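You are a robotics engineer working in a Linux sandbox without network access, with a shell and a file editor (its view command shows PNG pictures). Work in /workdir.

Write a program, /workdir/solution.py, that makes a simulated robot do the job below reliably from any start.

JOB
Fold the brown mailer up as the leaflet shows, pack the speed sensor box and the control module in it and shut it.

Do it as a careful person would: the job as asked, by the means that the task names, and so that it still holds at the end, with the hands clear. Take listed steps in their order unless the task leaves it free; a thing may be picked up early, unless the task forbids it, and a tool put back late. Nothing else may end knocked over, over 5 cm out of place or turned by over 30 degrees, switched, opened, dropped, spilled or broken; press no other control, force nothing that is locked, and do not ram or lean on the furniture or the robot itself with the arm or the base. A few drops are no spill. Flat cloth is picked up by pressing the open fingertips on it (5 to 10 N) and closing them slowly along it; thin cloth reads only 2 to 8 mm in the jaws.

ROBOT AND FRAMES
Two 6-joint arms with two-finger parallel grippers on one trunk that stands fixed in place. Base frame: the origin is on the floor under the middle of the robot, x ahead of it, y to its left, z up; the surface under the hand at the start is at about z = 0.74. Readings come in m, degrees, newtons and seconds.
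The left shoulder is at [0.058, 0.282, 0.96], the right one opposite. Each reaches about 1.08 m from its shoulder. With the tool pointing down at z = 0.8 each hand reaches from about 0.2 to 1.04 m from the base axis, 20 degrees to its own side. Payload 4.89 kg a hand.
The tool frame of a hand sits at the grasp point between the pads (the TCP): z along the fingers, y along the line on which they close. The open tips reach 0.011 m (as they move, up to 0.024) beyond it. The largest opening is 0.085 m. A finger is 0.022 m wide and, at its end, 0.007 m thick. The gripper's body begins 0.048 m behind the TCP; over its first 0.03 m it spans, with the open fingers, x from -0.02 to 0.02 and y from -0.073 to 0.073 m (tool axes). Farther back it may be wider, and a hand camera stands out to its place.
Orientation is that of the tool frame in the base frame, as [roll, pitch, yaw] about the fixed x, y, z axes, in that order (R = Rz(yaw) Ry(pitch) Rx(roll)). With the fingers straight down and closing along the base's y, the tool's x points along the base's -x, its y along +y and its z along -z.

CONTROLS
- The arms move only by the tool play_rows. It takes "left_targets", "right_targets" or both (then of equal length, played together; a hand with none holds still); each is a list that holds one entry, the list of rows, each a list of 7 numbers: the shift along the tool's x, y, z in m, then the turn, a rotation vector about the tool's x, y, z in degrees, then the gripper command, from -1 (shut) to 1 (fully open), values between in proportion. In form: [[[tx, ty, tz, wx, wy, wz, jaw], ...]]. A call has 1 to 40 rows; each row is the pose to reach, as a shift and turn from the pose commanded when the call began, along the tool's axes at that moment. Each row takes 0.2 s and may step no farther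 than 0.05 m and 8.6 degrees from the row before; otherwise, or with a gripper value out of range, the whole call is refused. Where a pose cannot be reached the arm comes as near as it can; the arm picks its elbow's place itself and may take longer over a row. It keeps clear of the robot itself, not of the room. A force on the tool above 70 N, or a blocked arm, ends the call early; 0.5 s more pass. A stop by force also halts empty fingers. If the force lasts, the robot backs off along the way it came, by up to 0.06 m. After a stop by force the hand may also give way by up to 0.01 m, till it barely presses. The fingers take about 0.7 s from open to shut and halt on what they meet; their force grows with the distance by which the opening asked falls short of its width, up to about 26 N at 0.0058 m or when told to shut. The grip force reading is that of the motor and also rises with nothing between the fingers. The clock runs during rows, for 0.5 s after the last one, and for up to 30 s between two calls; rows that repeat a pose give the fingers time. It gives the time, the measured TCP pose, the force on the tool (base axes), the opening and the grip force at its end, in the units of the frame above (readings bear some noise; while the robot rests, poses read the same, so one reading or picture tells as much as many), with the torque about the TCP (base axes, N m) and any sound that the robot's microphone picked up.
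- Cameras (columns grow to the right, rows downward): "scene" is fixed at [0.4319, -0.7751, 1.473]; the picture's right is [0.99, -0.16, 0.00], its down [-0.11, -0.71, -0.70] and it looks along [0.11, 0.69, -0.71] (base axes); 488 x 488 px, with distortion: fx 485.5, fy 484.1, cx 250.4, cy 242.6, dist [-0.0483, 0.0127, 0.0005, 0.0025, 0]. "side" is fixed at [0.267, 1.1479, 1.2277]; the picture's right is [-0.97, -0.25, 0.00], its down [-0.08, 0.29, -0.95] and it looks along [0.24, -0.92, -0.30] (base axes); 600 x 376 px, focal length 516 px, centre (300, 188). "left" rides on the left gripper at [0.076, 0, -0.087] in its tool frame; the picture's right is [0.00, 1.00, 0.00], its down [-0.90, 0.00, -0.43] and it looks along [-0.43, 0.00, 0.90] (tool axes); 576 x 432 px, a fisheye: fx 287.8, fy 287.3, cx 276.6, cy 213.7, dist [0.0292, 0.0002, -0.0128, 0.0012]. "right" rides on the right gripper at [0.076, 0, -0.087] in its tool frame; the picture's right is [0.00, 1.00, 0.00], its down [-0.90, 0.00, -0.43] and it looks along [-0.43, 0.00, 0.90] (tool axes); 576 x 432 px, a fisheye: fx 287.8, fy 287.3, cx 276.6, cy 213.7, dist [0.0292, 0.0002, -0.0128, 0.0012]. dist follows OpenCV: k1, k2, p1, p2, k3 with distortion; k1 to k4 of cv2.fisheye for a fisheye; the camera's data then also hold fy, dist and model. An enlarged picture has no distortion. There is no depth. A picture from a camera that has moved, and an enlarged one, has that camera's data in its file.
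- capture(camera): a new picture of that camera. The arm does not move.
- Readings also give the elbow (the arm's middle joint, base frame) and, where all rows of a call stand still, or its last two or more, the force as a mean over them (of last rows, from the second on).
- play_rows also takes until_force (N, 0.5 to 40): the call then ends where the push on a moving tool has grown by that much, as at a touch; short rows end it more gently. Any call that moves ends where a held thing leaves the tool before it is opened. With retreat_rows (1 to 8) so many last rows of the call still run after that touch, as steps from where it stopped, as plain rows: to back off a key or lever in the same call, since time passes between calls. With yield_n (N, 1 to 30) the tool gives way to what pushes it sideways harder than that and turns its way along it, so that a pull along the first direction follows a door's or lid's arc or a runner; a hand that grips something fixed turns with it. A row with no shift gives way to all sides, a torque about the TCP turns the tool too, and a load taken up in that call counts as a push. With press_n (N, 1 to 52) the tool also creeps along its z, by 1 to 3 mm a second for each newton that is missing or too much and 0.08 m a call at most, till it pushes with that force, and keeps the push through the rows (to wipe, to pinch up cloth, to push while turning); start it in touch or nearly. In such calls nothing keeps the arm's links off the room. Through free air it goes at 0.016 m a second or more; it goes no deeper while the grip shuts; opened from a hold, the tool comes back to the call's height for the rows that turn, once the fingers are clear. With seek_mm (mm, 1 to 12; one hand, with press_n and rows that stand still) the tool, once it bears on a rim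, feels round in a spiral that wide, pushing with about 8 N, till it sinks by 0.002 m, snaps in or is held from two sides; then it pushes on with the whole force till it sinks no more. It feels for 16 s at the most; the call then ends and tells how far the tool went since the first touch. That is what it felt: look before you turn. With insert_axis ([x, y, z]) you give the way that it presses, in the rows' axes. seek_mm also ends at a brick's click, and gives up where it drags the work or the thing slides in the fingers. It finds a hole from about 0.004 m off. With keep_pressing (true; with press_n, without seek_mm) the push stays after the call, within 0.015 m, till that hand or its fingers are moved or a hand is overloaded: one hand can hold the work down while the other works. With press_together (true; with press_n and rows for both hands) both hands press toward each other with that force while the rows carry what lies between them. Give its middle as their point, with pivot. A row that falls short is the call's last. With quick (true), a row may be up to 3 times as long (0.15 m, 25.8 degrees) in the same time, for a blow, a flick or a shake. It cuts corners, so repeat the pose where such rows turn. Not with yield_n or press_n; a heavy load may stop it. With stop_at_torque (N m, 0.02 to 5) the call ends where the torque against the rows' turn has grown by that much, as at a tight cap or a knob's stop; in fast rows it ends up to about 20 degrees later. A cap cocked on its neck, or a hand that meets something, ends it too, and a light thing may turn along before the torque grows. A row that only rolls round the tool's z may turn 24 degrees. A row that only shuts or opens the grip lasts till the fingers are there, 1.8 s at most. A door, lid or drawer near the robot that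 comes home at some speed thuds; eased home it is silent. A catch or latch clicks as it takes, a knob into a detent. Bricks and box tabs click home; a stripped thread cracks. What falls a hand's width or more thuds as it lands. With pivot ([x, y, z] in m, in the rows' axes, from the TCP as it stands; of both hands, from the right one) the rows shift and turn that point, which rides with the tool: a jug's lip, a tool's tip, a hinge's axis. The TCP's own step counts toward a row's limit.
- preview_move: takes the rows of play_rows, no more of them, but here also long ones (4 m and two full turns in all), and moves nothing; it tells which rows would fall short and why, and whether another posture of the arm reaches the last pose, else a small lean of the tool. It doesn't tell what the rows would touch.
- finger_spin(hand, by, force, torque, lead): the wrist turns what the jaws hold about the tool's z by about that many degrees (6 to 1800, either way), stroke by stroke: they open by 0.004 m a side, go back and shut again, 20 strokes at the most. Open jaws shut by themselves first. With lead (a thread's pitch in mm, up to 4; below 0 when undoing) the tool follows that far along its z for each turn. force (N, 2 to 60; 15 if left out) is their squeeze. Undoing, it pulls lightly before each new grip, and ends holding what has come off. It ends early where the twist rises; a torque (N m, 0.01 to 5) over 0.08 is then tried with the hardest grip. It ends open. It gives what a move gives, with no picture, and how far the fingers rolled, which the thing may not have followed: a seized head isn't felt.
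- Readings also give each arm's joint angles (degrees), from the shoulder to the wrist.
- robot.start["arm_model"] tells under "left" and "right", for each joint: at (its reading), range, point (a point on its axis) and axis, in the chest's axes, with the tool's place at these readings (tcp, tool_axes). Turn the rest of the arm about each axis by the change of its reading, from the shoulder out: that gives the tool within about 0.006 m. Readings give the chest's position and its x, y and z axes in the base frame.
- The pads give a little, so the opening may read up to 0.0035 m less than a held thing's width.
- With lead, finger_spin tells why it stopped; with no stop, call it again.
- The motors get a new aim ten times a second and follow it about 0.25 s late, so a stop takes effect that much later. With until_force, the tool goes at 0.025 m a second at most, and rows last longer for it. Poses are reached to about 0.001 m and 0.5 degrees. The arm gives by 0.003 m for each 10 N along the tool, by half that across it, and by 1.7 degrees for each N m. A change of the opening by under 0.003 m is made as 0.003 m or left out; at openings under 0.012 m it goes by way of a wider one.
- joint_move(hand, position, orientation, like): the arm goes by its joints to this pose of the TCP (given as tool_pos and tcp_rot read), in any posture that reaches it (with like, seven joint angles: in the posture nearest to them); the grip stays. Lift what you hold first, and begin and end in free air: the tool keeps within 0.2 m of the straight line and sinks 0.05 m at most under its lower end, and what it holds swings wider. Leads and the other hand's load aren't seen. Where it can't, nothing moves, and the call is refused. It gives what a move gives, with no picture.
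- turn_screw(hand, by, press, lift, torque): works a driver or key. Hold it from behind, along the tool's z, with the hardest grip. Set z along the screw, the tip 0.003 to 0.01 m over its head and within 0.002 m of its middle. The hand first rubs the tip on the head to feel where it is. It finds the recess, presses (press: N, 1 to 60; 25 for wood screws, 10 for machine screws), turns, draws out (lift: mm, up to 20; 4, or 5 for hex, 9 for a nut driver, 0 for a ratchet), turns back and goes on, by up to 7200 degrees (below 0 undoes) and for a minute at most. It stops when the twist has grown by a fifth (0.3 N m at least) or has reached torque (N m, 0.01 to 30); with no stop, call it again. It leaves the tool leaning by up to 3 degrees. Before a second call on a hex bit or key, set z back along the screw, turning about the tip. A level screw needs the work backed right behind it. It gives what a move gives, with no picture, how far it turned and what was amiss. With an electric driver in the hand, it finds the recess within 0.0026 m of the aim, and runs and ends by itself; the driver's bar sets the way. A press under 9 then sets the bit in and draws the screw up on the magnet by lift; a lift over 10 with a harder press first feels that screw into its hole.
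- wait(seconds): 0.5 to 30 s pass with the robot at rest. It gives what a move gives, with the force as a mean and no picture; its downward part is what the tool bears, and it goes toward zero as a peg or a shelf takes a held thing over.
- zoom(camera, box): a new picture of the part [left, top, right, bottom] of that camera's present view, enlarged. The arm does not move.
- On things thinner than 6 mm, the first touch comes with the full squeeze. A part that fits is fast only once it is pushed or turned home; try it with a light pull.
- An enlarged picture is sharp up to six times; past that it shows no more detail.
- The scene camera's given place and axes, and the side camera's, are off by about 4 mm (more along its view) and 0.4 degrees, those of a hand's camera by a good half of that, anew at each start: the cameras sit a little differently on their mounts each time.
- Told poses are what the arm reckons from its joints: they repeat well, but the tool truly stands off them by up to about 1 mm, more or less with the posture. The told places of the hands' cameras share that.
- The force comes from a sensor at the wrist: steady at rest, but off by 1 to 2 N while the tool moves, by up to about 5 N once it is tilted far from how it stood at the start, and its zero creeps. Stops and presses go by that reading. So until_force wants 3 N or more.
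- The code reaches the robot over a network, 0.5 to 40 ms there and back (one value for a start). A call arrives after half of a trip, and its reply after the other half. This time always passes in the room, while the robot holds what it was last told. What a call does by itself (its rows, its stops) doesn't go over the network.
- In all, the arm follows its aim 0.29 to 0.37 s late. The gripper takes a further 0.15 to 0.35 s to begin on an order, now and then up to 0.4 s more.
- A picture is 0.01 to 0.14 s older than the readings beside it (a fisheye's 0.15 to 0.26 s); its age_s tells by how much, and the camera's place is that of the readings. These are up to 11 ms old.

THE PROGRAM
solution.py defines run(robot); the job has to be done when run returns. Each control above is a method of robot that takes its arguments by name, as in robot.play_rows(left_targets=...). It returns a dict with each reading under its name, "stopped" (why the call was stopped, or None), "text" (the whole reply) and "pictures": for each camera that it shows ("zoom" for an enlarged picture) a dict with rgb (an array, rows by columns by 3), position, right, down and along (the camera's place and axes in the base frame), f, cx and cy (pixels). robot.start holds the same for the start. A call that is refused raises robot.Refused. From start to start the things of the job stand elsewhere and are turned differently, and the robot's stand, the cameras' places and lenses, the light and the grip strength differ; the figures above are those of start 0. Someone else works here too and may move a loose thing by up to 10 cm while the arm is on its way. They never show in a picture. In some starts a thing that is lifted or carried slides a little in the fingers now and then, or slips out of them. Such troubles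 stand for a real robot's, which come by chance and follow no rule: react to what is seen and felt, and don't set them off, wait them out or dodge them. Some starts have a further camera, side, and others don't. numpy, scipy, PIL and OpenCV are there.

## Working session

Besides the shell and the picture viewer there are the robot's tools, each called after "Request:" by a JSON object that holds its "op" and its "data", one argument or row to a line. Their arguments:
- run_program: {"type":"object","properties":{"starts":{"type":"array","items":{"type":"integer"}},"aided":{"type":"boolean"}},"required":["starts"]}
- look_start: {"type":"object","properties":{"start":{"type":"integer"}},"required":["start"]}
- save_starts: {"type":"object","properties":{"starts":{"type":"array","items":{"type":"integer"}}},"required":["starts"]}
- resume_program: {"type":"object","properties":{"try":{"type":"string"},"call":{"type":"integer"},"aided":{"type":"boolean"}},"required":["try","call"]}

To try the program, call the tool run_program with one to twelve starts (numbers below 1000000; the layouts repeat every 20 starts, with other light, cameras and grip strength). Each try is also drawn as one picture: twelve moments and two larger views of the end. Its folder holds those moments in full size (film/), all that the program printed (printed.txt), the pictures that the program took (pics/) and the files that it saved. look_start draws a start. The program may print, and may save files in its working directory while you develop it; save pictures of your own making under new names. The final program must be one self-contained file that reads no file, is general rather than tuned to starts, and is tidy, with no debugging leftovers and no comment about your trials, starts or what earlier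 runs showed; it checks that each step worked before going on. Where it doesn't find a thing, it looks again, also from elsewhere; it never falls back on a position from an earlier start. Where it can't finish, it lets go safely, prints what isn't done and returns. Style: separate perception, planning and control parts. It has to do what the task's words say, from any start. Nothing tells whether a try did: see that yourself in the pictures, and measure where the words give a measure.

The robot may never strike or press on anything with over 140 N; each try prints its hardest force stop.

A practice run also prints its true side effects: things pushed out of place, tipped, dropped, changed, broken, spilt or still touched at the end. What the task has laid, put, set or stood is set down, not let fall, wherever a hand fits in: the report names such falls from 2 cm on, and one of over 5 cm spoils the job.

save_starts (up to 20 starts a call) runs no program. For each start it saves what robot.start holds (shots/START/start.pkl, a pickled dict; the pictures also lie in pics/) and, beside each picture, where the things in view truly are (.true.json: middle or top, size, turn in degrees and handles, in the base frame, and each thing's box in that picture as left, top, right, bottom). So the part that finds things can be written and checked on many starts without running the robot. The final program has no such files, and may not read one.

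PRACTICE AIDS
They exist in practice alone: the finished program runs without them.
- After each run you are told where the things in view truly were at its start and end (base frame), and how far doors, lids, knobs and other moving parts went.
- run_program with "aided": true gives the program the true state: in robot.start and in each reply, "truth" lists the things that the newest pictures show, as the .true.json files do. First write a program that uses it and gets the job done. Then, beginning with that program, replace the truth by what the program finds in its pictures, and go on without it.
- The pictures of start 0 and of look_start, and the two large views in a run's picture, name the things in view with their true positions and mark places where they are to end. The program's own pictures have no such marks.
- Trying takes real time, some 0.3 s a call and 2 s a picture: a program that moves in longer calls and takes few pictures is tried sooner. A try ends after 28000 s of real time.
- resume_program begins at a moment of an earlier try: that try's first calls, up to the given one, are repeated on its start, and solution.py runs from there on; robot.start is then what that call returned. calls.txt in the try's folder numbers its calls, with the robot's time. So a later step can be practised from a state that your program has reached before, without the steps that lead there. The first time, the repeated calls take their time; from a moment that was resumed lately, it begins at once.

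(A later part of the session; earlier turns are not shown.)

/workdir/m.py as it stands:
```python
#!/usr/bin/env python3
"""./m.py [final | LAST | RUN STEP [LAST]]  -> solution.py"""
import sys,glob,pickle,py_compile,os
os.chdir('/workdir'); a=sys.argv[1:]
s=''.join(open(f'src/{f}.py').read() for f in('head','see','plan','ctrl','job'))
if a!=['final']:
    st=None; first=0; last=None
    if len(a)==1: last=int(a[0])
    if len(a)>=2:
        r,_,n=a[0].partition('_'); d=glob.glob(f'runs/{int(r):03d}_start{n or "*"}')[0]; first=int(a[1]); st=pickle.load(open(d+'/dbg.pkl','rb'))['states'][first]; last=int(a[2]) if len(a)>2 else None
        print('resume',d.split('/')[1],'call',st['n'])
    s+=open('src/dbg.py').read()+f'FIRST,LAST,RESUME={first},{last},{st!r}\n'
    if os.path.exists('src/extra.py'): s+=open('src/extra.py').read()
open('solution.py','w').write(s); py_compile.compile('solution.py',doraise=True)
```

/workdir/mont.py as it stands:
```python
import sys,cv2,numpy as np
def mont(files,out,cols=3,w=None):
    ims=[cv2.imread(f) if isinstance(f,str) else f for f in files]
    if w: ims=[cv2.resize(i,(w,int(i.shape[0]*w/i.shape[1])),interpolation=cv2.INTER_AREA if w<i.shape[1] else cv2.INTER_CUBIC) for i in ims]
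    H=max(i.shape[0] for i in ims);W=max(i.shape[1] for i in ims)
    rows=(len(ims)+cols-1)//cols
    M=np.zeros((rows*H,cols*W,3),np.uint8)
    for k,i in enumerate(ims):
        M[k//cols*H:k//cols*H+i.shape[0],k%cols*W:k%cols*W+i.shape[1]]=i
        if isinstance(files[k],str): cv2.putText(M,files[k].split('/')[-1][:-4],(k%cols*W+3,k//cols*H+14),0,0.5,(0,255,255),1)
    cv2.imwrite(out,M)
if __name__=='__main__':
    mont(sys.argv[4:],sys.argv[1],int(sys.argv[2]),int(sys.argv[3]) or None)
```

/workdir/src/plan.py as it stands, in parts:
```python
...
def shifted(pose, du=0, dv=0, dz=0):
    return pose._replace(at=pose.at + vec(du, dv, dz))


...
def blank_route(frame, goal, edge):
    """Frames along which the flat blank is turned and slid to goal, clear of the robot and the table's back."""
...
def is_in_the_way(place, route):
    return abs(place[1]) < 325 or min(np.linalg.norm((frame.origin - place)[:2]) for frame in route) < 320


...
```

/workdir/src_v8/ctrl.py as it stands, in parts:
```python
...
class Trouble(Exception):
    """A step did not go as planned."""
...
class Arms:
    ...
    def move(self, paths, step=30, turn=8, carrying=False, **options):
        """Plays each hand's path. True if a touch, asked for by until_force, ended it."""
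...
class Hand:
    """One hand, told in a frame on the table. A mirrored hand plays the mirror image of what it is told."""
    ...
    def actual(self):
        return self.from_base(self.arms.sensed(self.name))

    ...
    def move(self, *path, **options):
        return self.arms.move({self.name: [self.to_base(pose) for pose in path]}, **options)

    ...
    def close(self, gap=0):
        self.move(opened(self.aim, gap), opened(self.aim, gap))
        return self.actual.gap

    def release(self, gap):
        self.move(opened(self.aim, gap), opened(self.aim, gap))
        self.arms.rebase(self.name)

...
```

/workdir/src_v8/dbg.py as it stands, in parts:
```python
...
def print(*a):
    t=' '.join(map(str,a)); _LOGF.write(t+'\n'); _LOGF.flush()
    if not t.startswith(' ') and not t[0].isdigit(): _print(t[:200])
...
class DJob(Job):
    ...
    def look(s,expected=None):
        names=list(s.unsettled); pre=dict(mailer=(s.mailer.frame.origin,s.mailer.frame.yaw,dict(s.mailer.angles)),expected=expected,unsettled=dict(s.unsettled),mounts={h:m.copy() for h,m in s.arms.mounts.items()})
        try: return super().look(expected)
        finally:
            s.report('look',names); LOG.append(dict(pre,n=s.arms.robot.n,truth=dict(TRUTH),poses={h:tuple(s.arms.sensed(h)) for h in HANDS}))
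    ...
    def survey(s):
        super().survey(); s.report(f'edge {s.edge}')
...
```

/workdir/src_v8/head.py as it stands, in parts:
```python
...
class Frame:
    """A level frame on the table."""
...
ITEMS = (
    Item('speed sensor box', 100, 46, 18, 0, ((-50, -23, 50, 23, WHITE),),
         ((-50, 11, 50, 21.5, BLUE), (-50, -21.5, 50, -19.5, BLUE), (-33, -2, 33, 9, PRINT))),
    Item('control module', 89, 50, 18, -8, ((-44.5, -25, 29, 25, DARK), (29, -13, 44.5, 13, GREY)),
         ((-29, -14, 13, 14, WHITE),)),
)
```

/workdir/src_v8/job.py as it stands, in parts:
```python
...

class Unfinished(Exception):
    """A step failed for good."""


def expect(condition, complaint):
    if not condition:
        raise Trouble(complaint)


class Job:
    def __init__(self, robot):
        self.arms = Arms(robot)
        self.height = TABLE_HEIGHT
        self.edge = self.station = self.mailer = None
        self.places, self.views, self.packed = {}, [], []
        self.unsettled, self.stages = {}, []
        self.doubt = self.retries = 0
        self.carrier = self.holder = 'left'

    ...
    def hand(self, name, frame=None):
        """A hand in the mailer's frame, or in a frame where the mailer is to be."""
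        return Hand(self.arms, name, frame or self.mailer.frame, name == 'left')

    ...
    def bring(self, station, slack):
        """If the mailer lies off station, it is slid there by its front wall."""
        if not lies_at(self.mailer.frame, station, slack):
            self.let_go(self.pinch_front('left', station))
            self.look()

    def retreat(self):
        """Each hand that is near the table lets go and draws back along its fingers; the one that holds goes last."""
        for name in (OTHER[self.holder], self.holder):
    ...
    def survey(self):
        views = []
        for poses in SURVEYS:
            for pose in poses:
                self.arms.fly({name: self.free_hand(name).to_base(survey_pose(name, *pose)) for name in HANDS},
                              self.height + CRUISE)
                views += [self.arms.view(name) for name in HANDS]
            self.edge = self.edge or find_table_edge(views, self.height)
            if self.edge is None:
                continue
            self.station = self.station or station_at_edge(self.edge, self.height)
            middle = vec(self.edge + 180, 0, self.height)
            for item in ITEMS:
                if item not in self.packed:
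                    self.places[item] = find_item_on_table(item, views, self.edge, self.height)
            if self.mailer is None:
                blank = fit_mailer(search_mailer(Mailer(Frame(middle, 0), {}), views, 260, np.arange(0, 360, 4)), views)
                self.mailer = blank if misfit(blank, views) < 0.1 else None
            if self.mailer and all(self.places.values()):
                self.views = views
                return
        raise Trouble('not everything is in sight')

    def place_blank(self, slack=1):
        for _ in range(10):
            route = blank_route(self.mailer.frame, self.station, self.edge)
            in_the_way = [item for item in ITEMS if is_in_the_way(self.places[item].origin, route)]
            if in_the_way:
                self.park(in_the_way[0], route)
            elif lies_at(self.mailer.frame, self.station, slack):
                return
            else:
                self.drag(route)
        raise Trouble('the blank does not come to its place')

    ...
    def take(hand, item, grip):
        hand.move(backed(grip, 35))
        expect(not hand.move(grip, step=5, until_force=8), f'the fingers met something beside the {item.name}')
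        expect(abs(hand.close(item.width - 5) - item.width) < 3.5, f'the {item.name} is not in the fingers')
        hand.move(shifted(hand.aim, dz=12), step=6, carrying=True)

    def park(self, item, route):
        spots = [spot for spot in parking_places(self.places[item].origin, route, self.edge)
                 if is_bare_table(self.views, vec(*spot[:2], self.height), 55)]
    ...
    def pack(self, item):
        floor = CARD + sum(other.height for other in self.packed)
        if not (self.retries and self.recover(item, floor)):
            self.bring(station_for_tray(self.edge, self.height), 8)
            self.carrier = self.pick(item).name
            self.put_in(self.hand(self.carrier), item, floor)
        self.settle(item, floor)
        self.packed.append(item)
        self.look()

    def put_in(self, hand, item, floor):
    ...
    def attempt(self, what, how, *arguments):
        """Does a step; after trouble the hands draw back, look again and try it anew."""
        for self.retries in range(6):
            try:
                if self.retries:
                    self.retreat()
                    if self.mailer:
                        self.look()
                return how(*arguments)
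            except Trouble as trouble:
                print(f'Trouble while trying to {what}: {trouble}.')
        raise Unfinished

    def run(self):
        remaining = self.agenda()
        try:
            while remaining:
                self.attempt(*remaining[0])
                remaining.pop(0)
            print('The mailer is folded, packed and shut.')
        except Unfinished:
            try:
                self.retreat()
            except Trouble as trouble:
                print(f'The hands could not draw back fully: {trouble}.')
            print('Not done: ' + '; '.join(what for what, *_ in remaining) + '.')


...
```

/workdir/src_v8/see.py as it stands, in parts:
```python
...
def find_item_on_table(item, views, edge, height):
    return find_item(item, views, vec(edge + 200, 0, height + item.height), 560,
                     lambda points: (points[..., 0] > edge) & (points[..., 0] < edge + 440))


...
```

```bash
cd /workdir && cat src/dbg.py
```

```text
# ---- dev only
import pickle, time
np.set_printoptions(precision=1,suppress=True,linewidth=200)
TRUTH={}; LOG=[]; NAMES={'tuck flap':'tuck','left wall top':'left top','right wall top':'right top','left lid wing':'left wing','right lid wing':'right wing'}
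_print=print; _LOGF=open('log.txt','w')
def print(*a):
    t=' '.join(map(str,a)); _LOGF.write(t+'\n'); _LOGF.flush()
    if not t.startswith(' ') and not t[0].isdigit(): _print(t[:200])
def short(n): return n.replace('left ','L').replace('right ','R').replace('front ear','fe').replace('back ear','be')
class Spy:
    def __init__(s,robot): s.r=robot; s.start=robot.start; s.Refused=robot.Refused; s.n=0; s.t=0; s.maxf=0; s.trail=[]
    def __getattr__(s,k):
        def call(**a):
            r=getattr(s.r,k)(**a); s.n+=1
            for t in r.get('truth') or []:
                n=t['name'].replace('brown mailer ',''); n=NAMES.get(n,n); TRUTH[n[:-5] if n.endswith(' wall') else n]=dict(t,n=s.n)
            if k=='play_rows':
                extra=[l for l in r['text'].split('\n') if not l.startswith(('t: ','left','right','chest','stops so far'))]
                if extra: print(f'   [{s.n}] NOTE',' '.join(extra)[:160])
                s.t=r['t']; s.maxf=max(s.maxf,*(np.linalg.norm(r[h+'_wrist_force']) for h in HANDS))
                s.trail.append((s.n,r['t'],{h:(r[h+'_tool_pos'],r[h+'_tcp_rot'],r[h+'_gripper_width'],r.get(h+'_mean force',r[h+'_wrist_force'])) for h in HANDS}))
            return r
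        return call
def true_frame(n0):
    P=[];Q=[]
    for k,q in(('brown mailer',(0,0)),('left outer',(-88,0)),('right outer',(88,0)),('back',(0,51.5)),('front',(0,-51.5))):
        if k in TRUTH and TRUTH[k]['n']>n0: P.append(TRUTH[k].get('pivot',TRUTH[k]['centre'])[:2]); Q.append(q)
    if len(P)<2: return None
    P=1000*np.array(P)@[1,1j]; Q=np.array(Q)@[1,1j]; r=((P-P.mean())*np.conj(Q-Q.mean())).sum(); r/=abs(r); o=P.mean()-r*Q.mean()
    return Frame([o.real,o.imag,740],np.degrees(np.angle(r)))
class DJob(Job):
    def report(s,tag,names=(),mis=True):
        spy=s.arms.robot; f=s.mailer.frame; t=true_frame(spy.n-2); o=f'  [{spy.n}] {tag} at {s.station.from_base(f.origin)[:2]} {wrapped(f.yaw-s.station.yaw):.1f} '+(f'mis {misfit(s.mailer,s.views):.3f}' if mis else '')
        if t: o+=f' err {t.from_base(f.origin)[:2]} {wrapped(f.yaw-t.yaw):.1f}'
        for n in PANELS:
            tr=TRUTH.get(n,{}); fresh=tr.get('n',-9)>spy.n-2; a=s.mailer.angles.get(n,0)
            if n in names or (fresh and abs(tr.get('now',a)-a)>(8 if n[-3:] in('top','ner','ear','ing') else 5)): o+=f" {short(n)}={a:.0f}"+(f"/{tr['now']:.0f}" if fresh else '')+('' if n in names else '!')
        print(o)
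    def look(s,expected=None):
        names=list(s.unsettled); pre=dict(mailer=(s.mailer.frame.origin,s.mailer.frame.yaw,dict(s.mailer.angles)),expected=expected,unsettled=dict(s.unsettled),mounts={h:m.copy() for h,m in s.arms.mounts.items()})
        try: return super().look(expected)
        finally:
            s.report('look',names); LOG.append(dict(pre,n=s.arms.robot.n,truth=dict(TRUTH),poses={h:tuple(s.arms.sensed(h)) for h in HANDS}))
    def confirm(s,hand):
        v=s.arms.view(OTHER[hand.name]); m=misfit(s.mailer,[v])
        if m>s.doubt+.012: print(f'  [{s.arms.robot.n}] confirm {m:.3f}')
        expect(m<s.doubt+0.04,'the mailer has been moved')
    def pinch_front(s,name,station):
        h=super().pinch_front(name,station); s.report('pinch',['back'],False); return h
    def survey(s):
        super().survey(); s.report(f'edge {s.edge}')
    def calibrate(s):
        super().calibrate(); s.views=[s.arms.view(h) for h in HANDS]; s.report('cal '+' '.join(str(m*[1,1,1,10,10,10]) for m in s.arms.mounts.values()))
    def agenda(s):
        return super().agenda()[FIRST:LAST]
    def attempt(s,what,how,*a):
        spy=s.arms.robot; spy.maxf=0; k=[x[0] for x in Job.agenda(s)].index(what)
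        st=dict(station=s.station and (s.station.origin.tolist(),float(s.station.yaw)),doubt=float(s.doubt),k=k,n=spy.n,edge=s.edge,height=s.height,mailer=s.mailer and (s.mailer.frame.origin.tolist(),float(s.mailer.frame.yaw),{a:float(b) for a,b in s.mailer.angles.items()}),
                places={i.name:p and (p.origin.tolist(),float(p.yaw)) for i,p in s.places.items()},packed=[i.name for i in s.packed],mounts={h:m.tolist() for h,m in s.arms.mounts.items()},
                aims={h:(p.at.tolist(),p.axes.tolist(),float(p.gap)) for h,p in s.arms.aims.items()})
        STATES[k]=st
        try: return super().attempt(what,how,*a)
        finally:
            print(f'{k} {what[:22]} t={spy.t:.0f} F={spy.maxf:.0f}'); pickle.dump(dict(states=STATES,log=LOG,trail=spy.trail),open('dbg.pkl','wb'))
STATES={}
def run(robot):
    spy=Spy(robot); j=DJob(spy); st=RESUME
    if st:
        spy.n=st['n']; j.edge=st['edge']; j.height=st['height']; j.station=Frame(*st['station']) if 'station' in st else station_at_edge(j.edge,j.height); j.doubt=st.get('doubt',.005); j.mailer=Mailer(Frame(*st['mailer'][:2]),st['mailer'][2])
        by={i.name:i for i in ITEMS}; j.places={by[n]:p and Frame(*p) for n,p in st['places'].items()}; j.packed=[by[n] for n in st['packed']]
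        for h in HANDS: j.arms.mounts[h][:]=st['mounts'][h]; j.arms.aims[h]=Pose(np.array(st['aims'][h][0]),np.array(st['aims'][h][1]),st['aims'][h][2])
    j.run()
```

View /workdir/runs/082_start61/film.png

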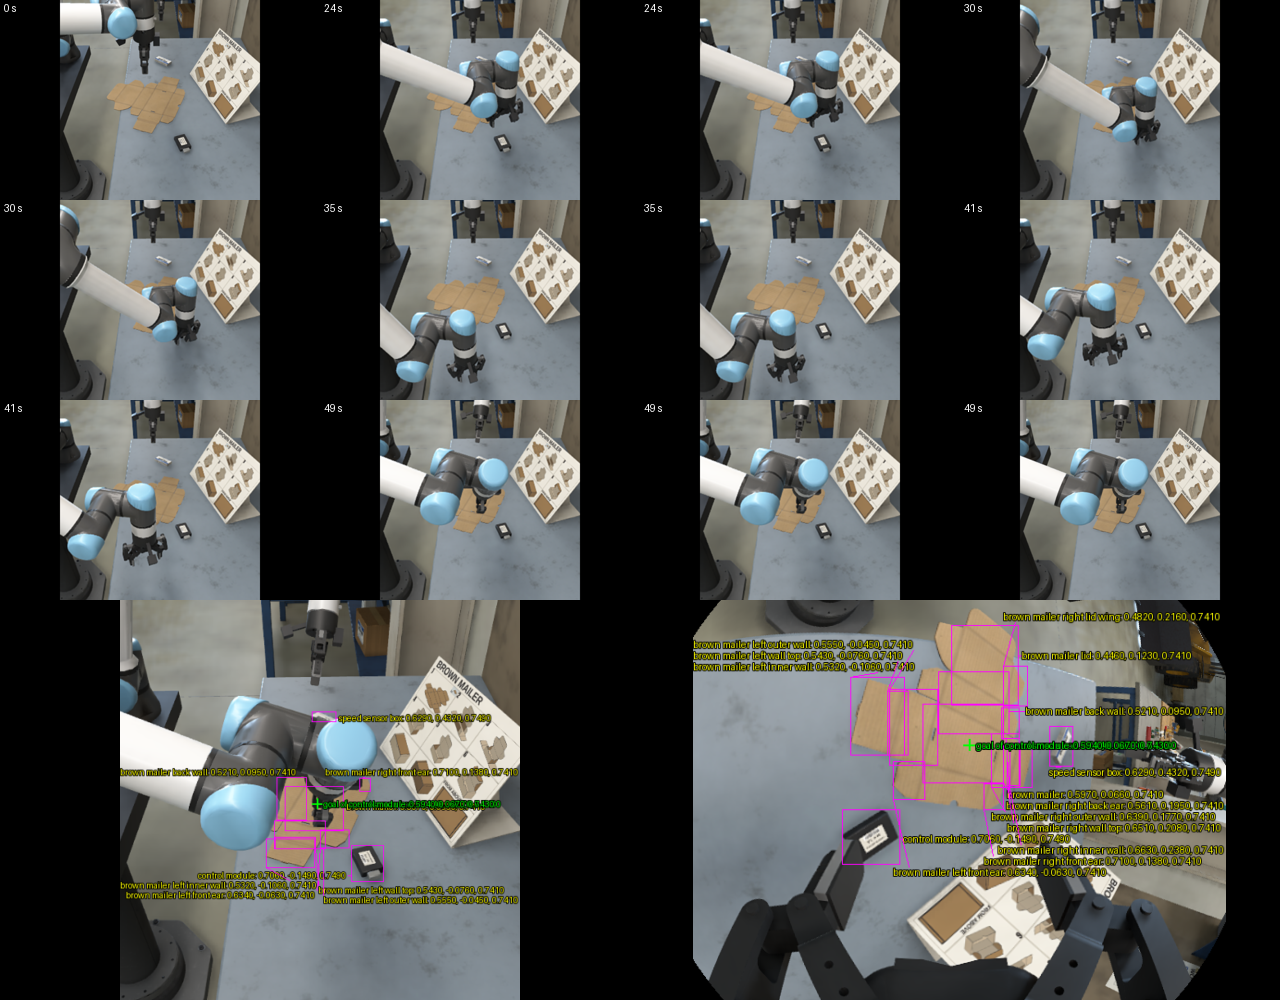

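```bash
cd /workdir && ls runs/082_start61/film && cat > solution.py <<'EOF'
def run(robot):
    print({k: v for k, v in robot.start.items() if k.startswith('right') or k in ('t', 'stopped')})
    robot.capture(camera='right')
    robot.capture(camera='scene')
EOF
```

```text
00_0s.png
01_24s.png
02_24s.png
03_30s.png
04_30s.png
05_35s.png
06_35s.png
07_41s.png
08_41s.png
09_49s.png
10_49s.png
11_49s.png
```

Request:
{"op": "resume_program", "data": {
  "try": "082_start61",
  "call": 11
}}

```text
start 61: the program ran to its end; ended at 30 s after 2 calls; force stops 0; side effects: wj module is still touched; picture: runs/083_start61/film.png
truly, at the start (base frame, m): brown mailer middle [0.597, 0.066, 0.741], turned 69.0 degrees; speed sensor box middle [0.629, 0.432, 0.749], turned 139.0 degrees; brown mailer inside top [0.594, 0.067, 0.743], turned 69.0 degrees; control module middle [0.696, -0.218, 0.749], turned -72.0 degrees; brown mailer left inner wall middle [0.532, -0.106, 0.741], turned to -0.0 degrees (shut 90.0, open 0.0); brown mailer left wall top middle [0.543, -0.076, 0.741], turned to -0.0 degrees (shut 90.0, open 0.0); brown mailer left outer wall middle [0.555, -0.045, 0.741], turned to -0.0 degrees (shut 90.0, open 0.0); brown mailer left front ear middle [0.634, -0.063, 0.741], turned to -0.0 degrees (shut 90.0, open 0.0); brown mailer right inner wall middle [0.663, 0.238, 0.741], turned to -0.0 degrees (shut 90.0, open 0.0); brown mailer left back ear middle [0.484, -0.006, 0.741], turned to 0.0 degrees (shut 90.0, open 0.0); brown mailer right wall top middle [0.651, 0.208, 0.741], turned to -0.0 degrees (shut 90.0, open 0.0); brown mailer right back ear middle [0.561, 0.195, 0.741], turned to 0.0 degrees (shut 90.0, open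 0.0); brown mailer right outer wall middle [0.639, 0.177, 0.741], turned to -0.0 degrees (shut 90.0, open 0.0); brown mailer right lid wing middle [0.482, 0.216, 0.741], turned to 0.0 degrees (shut 90.0, open 0.0); brown mailer front wall middle [0.673, 0.037, 0.741], turned to 0.0 degrees (shut 90.0, open 0.0); brown mailer left lid wing middle [0.411, 0.031, 0.741], turned to 0.0 degrees (shut 90.0, open 0.0)
truly, at the end (base frame, m): brown mailer middle [0.597, 0.066, 0.741], turned 69.0 degrees; speed sensor box middle [0.629, 0.432, 0.749], turned 139.0 degrees; brown mailer inside top [0.594, 0.067, 0.743], turned 69.0 degrees; control module middle [0.706, -0.149, 0.753], turned -75.0 degrees; brown mailer left front ear middle [0.634, -0.063, 0.741], turned to -0.0 degrees (shut 90.0, open 0.0); brown mailer left inner wall middle [0.532, -0.106, 0.741], turned to -0.0 degrees (shut 90.0, open 0.0); brown mailer left wall top middle [0.543, -0.076, 0.741], turned to -0.0 degrees (shut 90.0, open 0.0); brown mailer left outer wall middle [0.555, -0.045, 0.741], turned to -0.0 degrees (shut 90.0, open 0.0); brown mailer front wall middle [0.673, 0.037, 0.741], turned to 0.0 degrees (shut 90.0, open 0.0); brown mailer right back ear middle [0.561, 0.195, 0.741], turned to 0.0 degrees (shut 90.0, open 0.0); brown mailer right wall top middle [0.651, 0.208, 0.741], turned to -0.0 degrees (shut 90.0, open 0.0); brown mailer right outer wall middle [0.639, 0.177, 0.741], turned to -0.0 degrees (shut 90.0, open 0.0); brown mailer left back ear middle [0.484, -0.006, 0.741], turned to 0.0 degrees (shut 90.0, open 0.0); brown mailer right inner wall middle [0.663, 0.238, 0.741], turned to -0.0 degrees (shut 90.0, open 0.0); brown mailer right lid wing middle [0.482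, 0.216, 0.741], turned to 0.0 degrees (shut 90.0, open 0.0); brown mailer back wall middle [0.521, 0.095, 0.741], turned to -0.0 degrees (shut 90.0, open 0.0)
truly, parts that move: brown mailer left inner wall turns from 90 (shut) to 0 (open) degrees: -0 at the start, -0 to -0 on the way, -0 at the end; brown mailer left wall top turns from 90 (shut) to 0 (open) degrees: -0 at the start, -0 to -0 on the way, -0 at the end; brown mailer left outer wall turns from 90 (shut) to 0 (open) degrees: -0 at the start, -0 to -0 on the way, -0 at the end; brown mailer left front ear turns from 90 (shut) to 0 (open) degrees: -0 at the start, -0 to -0 on the way, -0 at the end; brown mailer right inner wall turns from 90 (shut) to 0 (open) degrees: -0 at the start, -0 to -0 on the way, -0 at the end; brown mailer left back ear turns from 90 (shut) to 0 (open) degrees: 0 at the start, 0 to 0 on the way, 0 at the end; brown mailer right wall top turns from 90 (shut) to 0 (open) degrees: -0 at the start, -0 to -0 on the way, -0 at the end; brown mailer right back ear turns from 90 (shut) to 0 (open) degrees: 0 at the start, 0 to 0 on the way, 0 at the end
{'stopped': None, 't': 30.1, 'right_tool_pos': [0.6954, -0.2092, 0.7702], 'right_tcp_rot': [-179.8, 0.0, -72.9], 'right_wrist_force': [1.3, 1.7, 6.5], 'right_mean force': [1.04, 0.71, 6.79], 'right_ft_torque': [0.07, -0.12, -0.02], 'right_gripper_width': 0.0479, 'right_gripper_force': 2.1, 'right_joint angles': [6.8, 40.1, 0.0, 94.0, 134.4, 90.0, -100.3], 'right_elbow': [0.3311, -0.3813, 1.2849], "right joints allow a turn about the tool's z of": [270.0, -70.0]}
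```

```bash
cd /workdir && ./m.py final && ls runs/083_start61/pics && python3 mont.py v/a.png 3 600 runs/083_start61/pics/*_right.png runs/083_start61/pics/*_scene.png
```

```text
015_right.json
015_right.png
016_scene.json
016_scene.png
```

View /workdir/v/a.png

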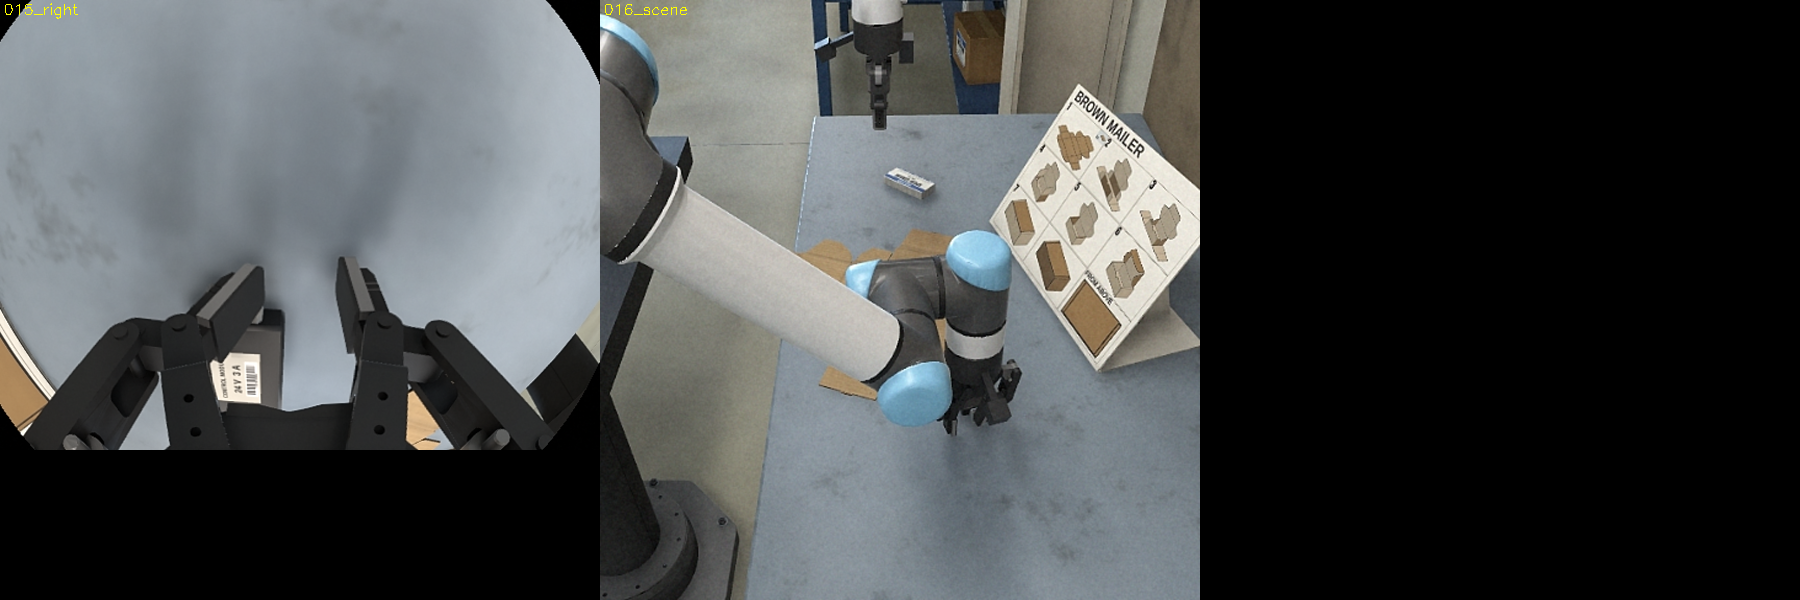

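```bash
cd /workdir && python3 - <<'EOF'
import re
p='src/job.py'; s=open(p).read()
def rep(a,b,n=1):
    global s
    assert s.count(a)==n,(a,s.count(a))
    s=s.replace(a,b)
rep('''class Unfinished(Exception):
    """A step failed for good."""


''','')
rep("self.places, self.views, self.packed = {}, [], []","self.places, self.views, self.packed = dict.fromkeys(ITEMS), [], []")
rep('''            for item in ITEMS:
                if item not in self.packed:
                    self.places[item] = find_item_on_table(item, views, self.edge, self.height)
''','''            self.places = {item: find_item_on_table(item, views, self.edge, self.height) for item in self.places}
''')
rep('''        for _ in range(10):
            route = blank_route(self.mailer.frame, self.station, self.edge)
            in_the_way = [item for item in ITEMS if is_in_the_way(self.places[item].origin, route)]
''','''        for _ in range(10):
            if not all(self.places.values()):
                self.survey()
            route = blank_route(self.mailer.frame, self.station, self.edge)
            in_the_way = [item for item, place in self.places.items() if is_in_the_way(place.origin, route)]
''')
rep('''        expect(abs(hand.close(item.width - 5) - item.width) < 3.5, f'the {item.name} is not in the fingers')
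        hand.move(shifted(hand.aim, dz=12), step=6, carrying=True)
''','''        hand.close(item.width - 5)
        expect(hand.holds(item.width), f'the {item.name} is not in the fingers')
        hand.move(shifted(hand.aim, dz=12), step=6, carrying=True)
        expect(hand.holds(item.width), f'the {item.name} did not come up with the fingers')
''')
rep('''        self.packed.append(item)
        self.look()
''','''        self.look()
        self.packed.append(item)
        del self.places[item]
''')
rep('''        raise Unfinished
''','''        raise Trouble(f'every try to {what} has failed')
''')
rep('''        except Unfinished:
            try:
''','''        except Exception as failure:  # whatever went wrong, the hands have to let go
            print(f'Giving up: {failure}.')
            try:
''')
open(p,'w').write(s)
p='src/ctrl.py'; s=open(p).read()
rep('''    def release(self, gap):
''','''    def holds(self, width):
        """True if the fingers are squeezing something of this width."""
        return abs(self.actual.gap - width) < 3.5 and self.arms.reading[f'{self.name}_gripper_force'] > 6

    def release(self, gap):
''')
open(p,'w').write(s)
p='src/dbg.py'; s=open(p).read()
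rep('''class DJob(Job):
''','''_holds=Hand.holds
def holds(s,w):
    print(f"G holds {w}: gap {s.actual.gap:.1f} grip {s.arms.reading[s.name+'_gripper_force']}"); return _holds(s,w)
Hand.holds=holds
class DJob(Job):
''')
rep("j.places={by[n]:p and Frame(*p) for n,p in st['places'].items()}","j.places={by[n]:p and Frame(*p) for n,p in st['places'].items() if n not in st['packed']}")
open(p,'w').write(s)
EOF
./m.py 2 && diff <(cat src_v8/job.py) src/job.py
```

```text
14,17d13
< class Unfinished(Exception):
<     """A step failed for good."""
< 
< 
28c24
<         self.places, self.views, self.packed = {}, [], []
---
>         self.places, self.views, self.packed = dict.fromkeys(ITEMS), [], []
158,160c154
<             for item in ITEMS:
<                 if item not in self.packed:
<                     self.places[item] = find_item_on_table(item, views, self.edge, self.height)
---
>             self.places = {item: find_item_on_table(item, views, self.edge, self.height) for item in self.places}
170a165,166
>             if not all(self.places.values()):
>                 self.survey()
172c168
<             in_the_way = [item for item in ITEMS if is_in_the_way(self.places[item].origin, route)]
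---
>             in_the_way = [item for item, place in self.places.items() if is_in_the_way(place.origin, route)]
226c222,223
<         expect(abs(hand.close(item.width - 5) - item.width) < 3.5, f'the {item.name} is not in the fingers')
---
>         hand.close(item.width - 5)
>         expect(hand.holds(item.width), f'the {item.name} is not in the fingers')
227a225
>         expect(hand.holds(item.width), f'the {item.name} did not come up with the fingers')
253d250
<         self.packed.append(item)
254a252,253
>         self.packed.append(item)
>         del self.places[item]
578c577
<         raise Unfinished
---
>         raise Trouble(f'every try to {what} has failed')
587c586,587
<         except Unfinished:
---
>         except Exception as failure:  # whatever went wrong, the hands have to let go
>             print(f'Giving up: {failure}.')
```

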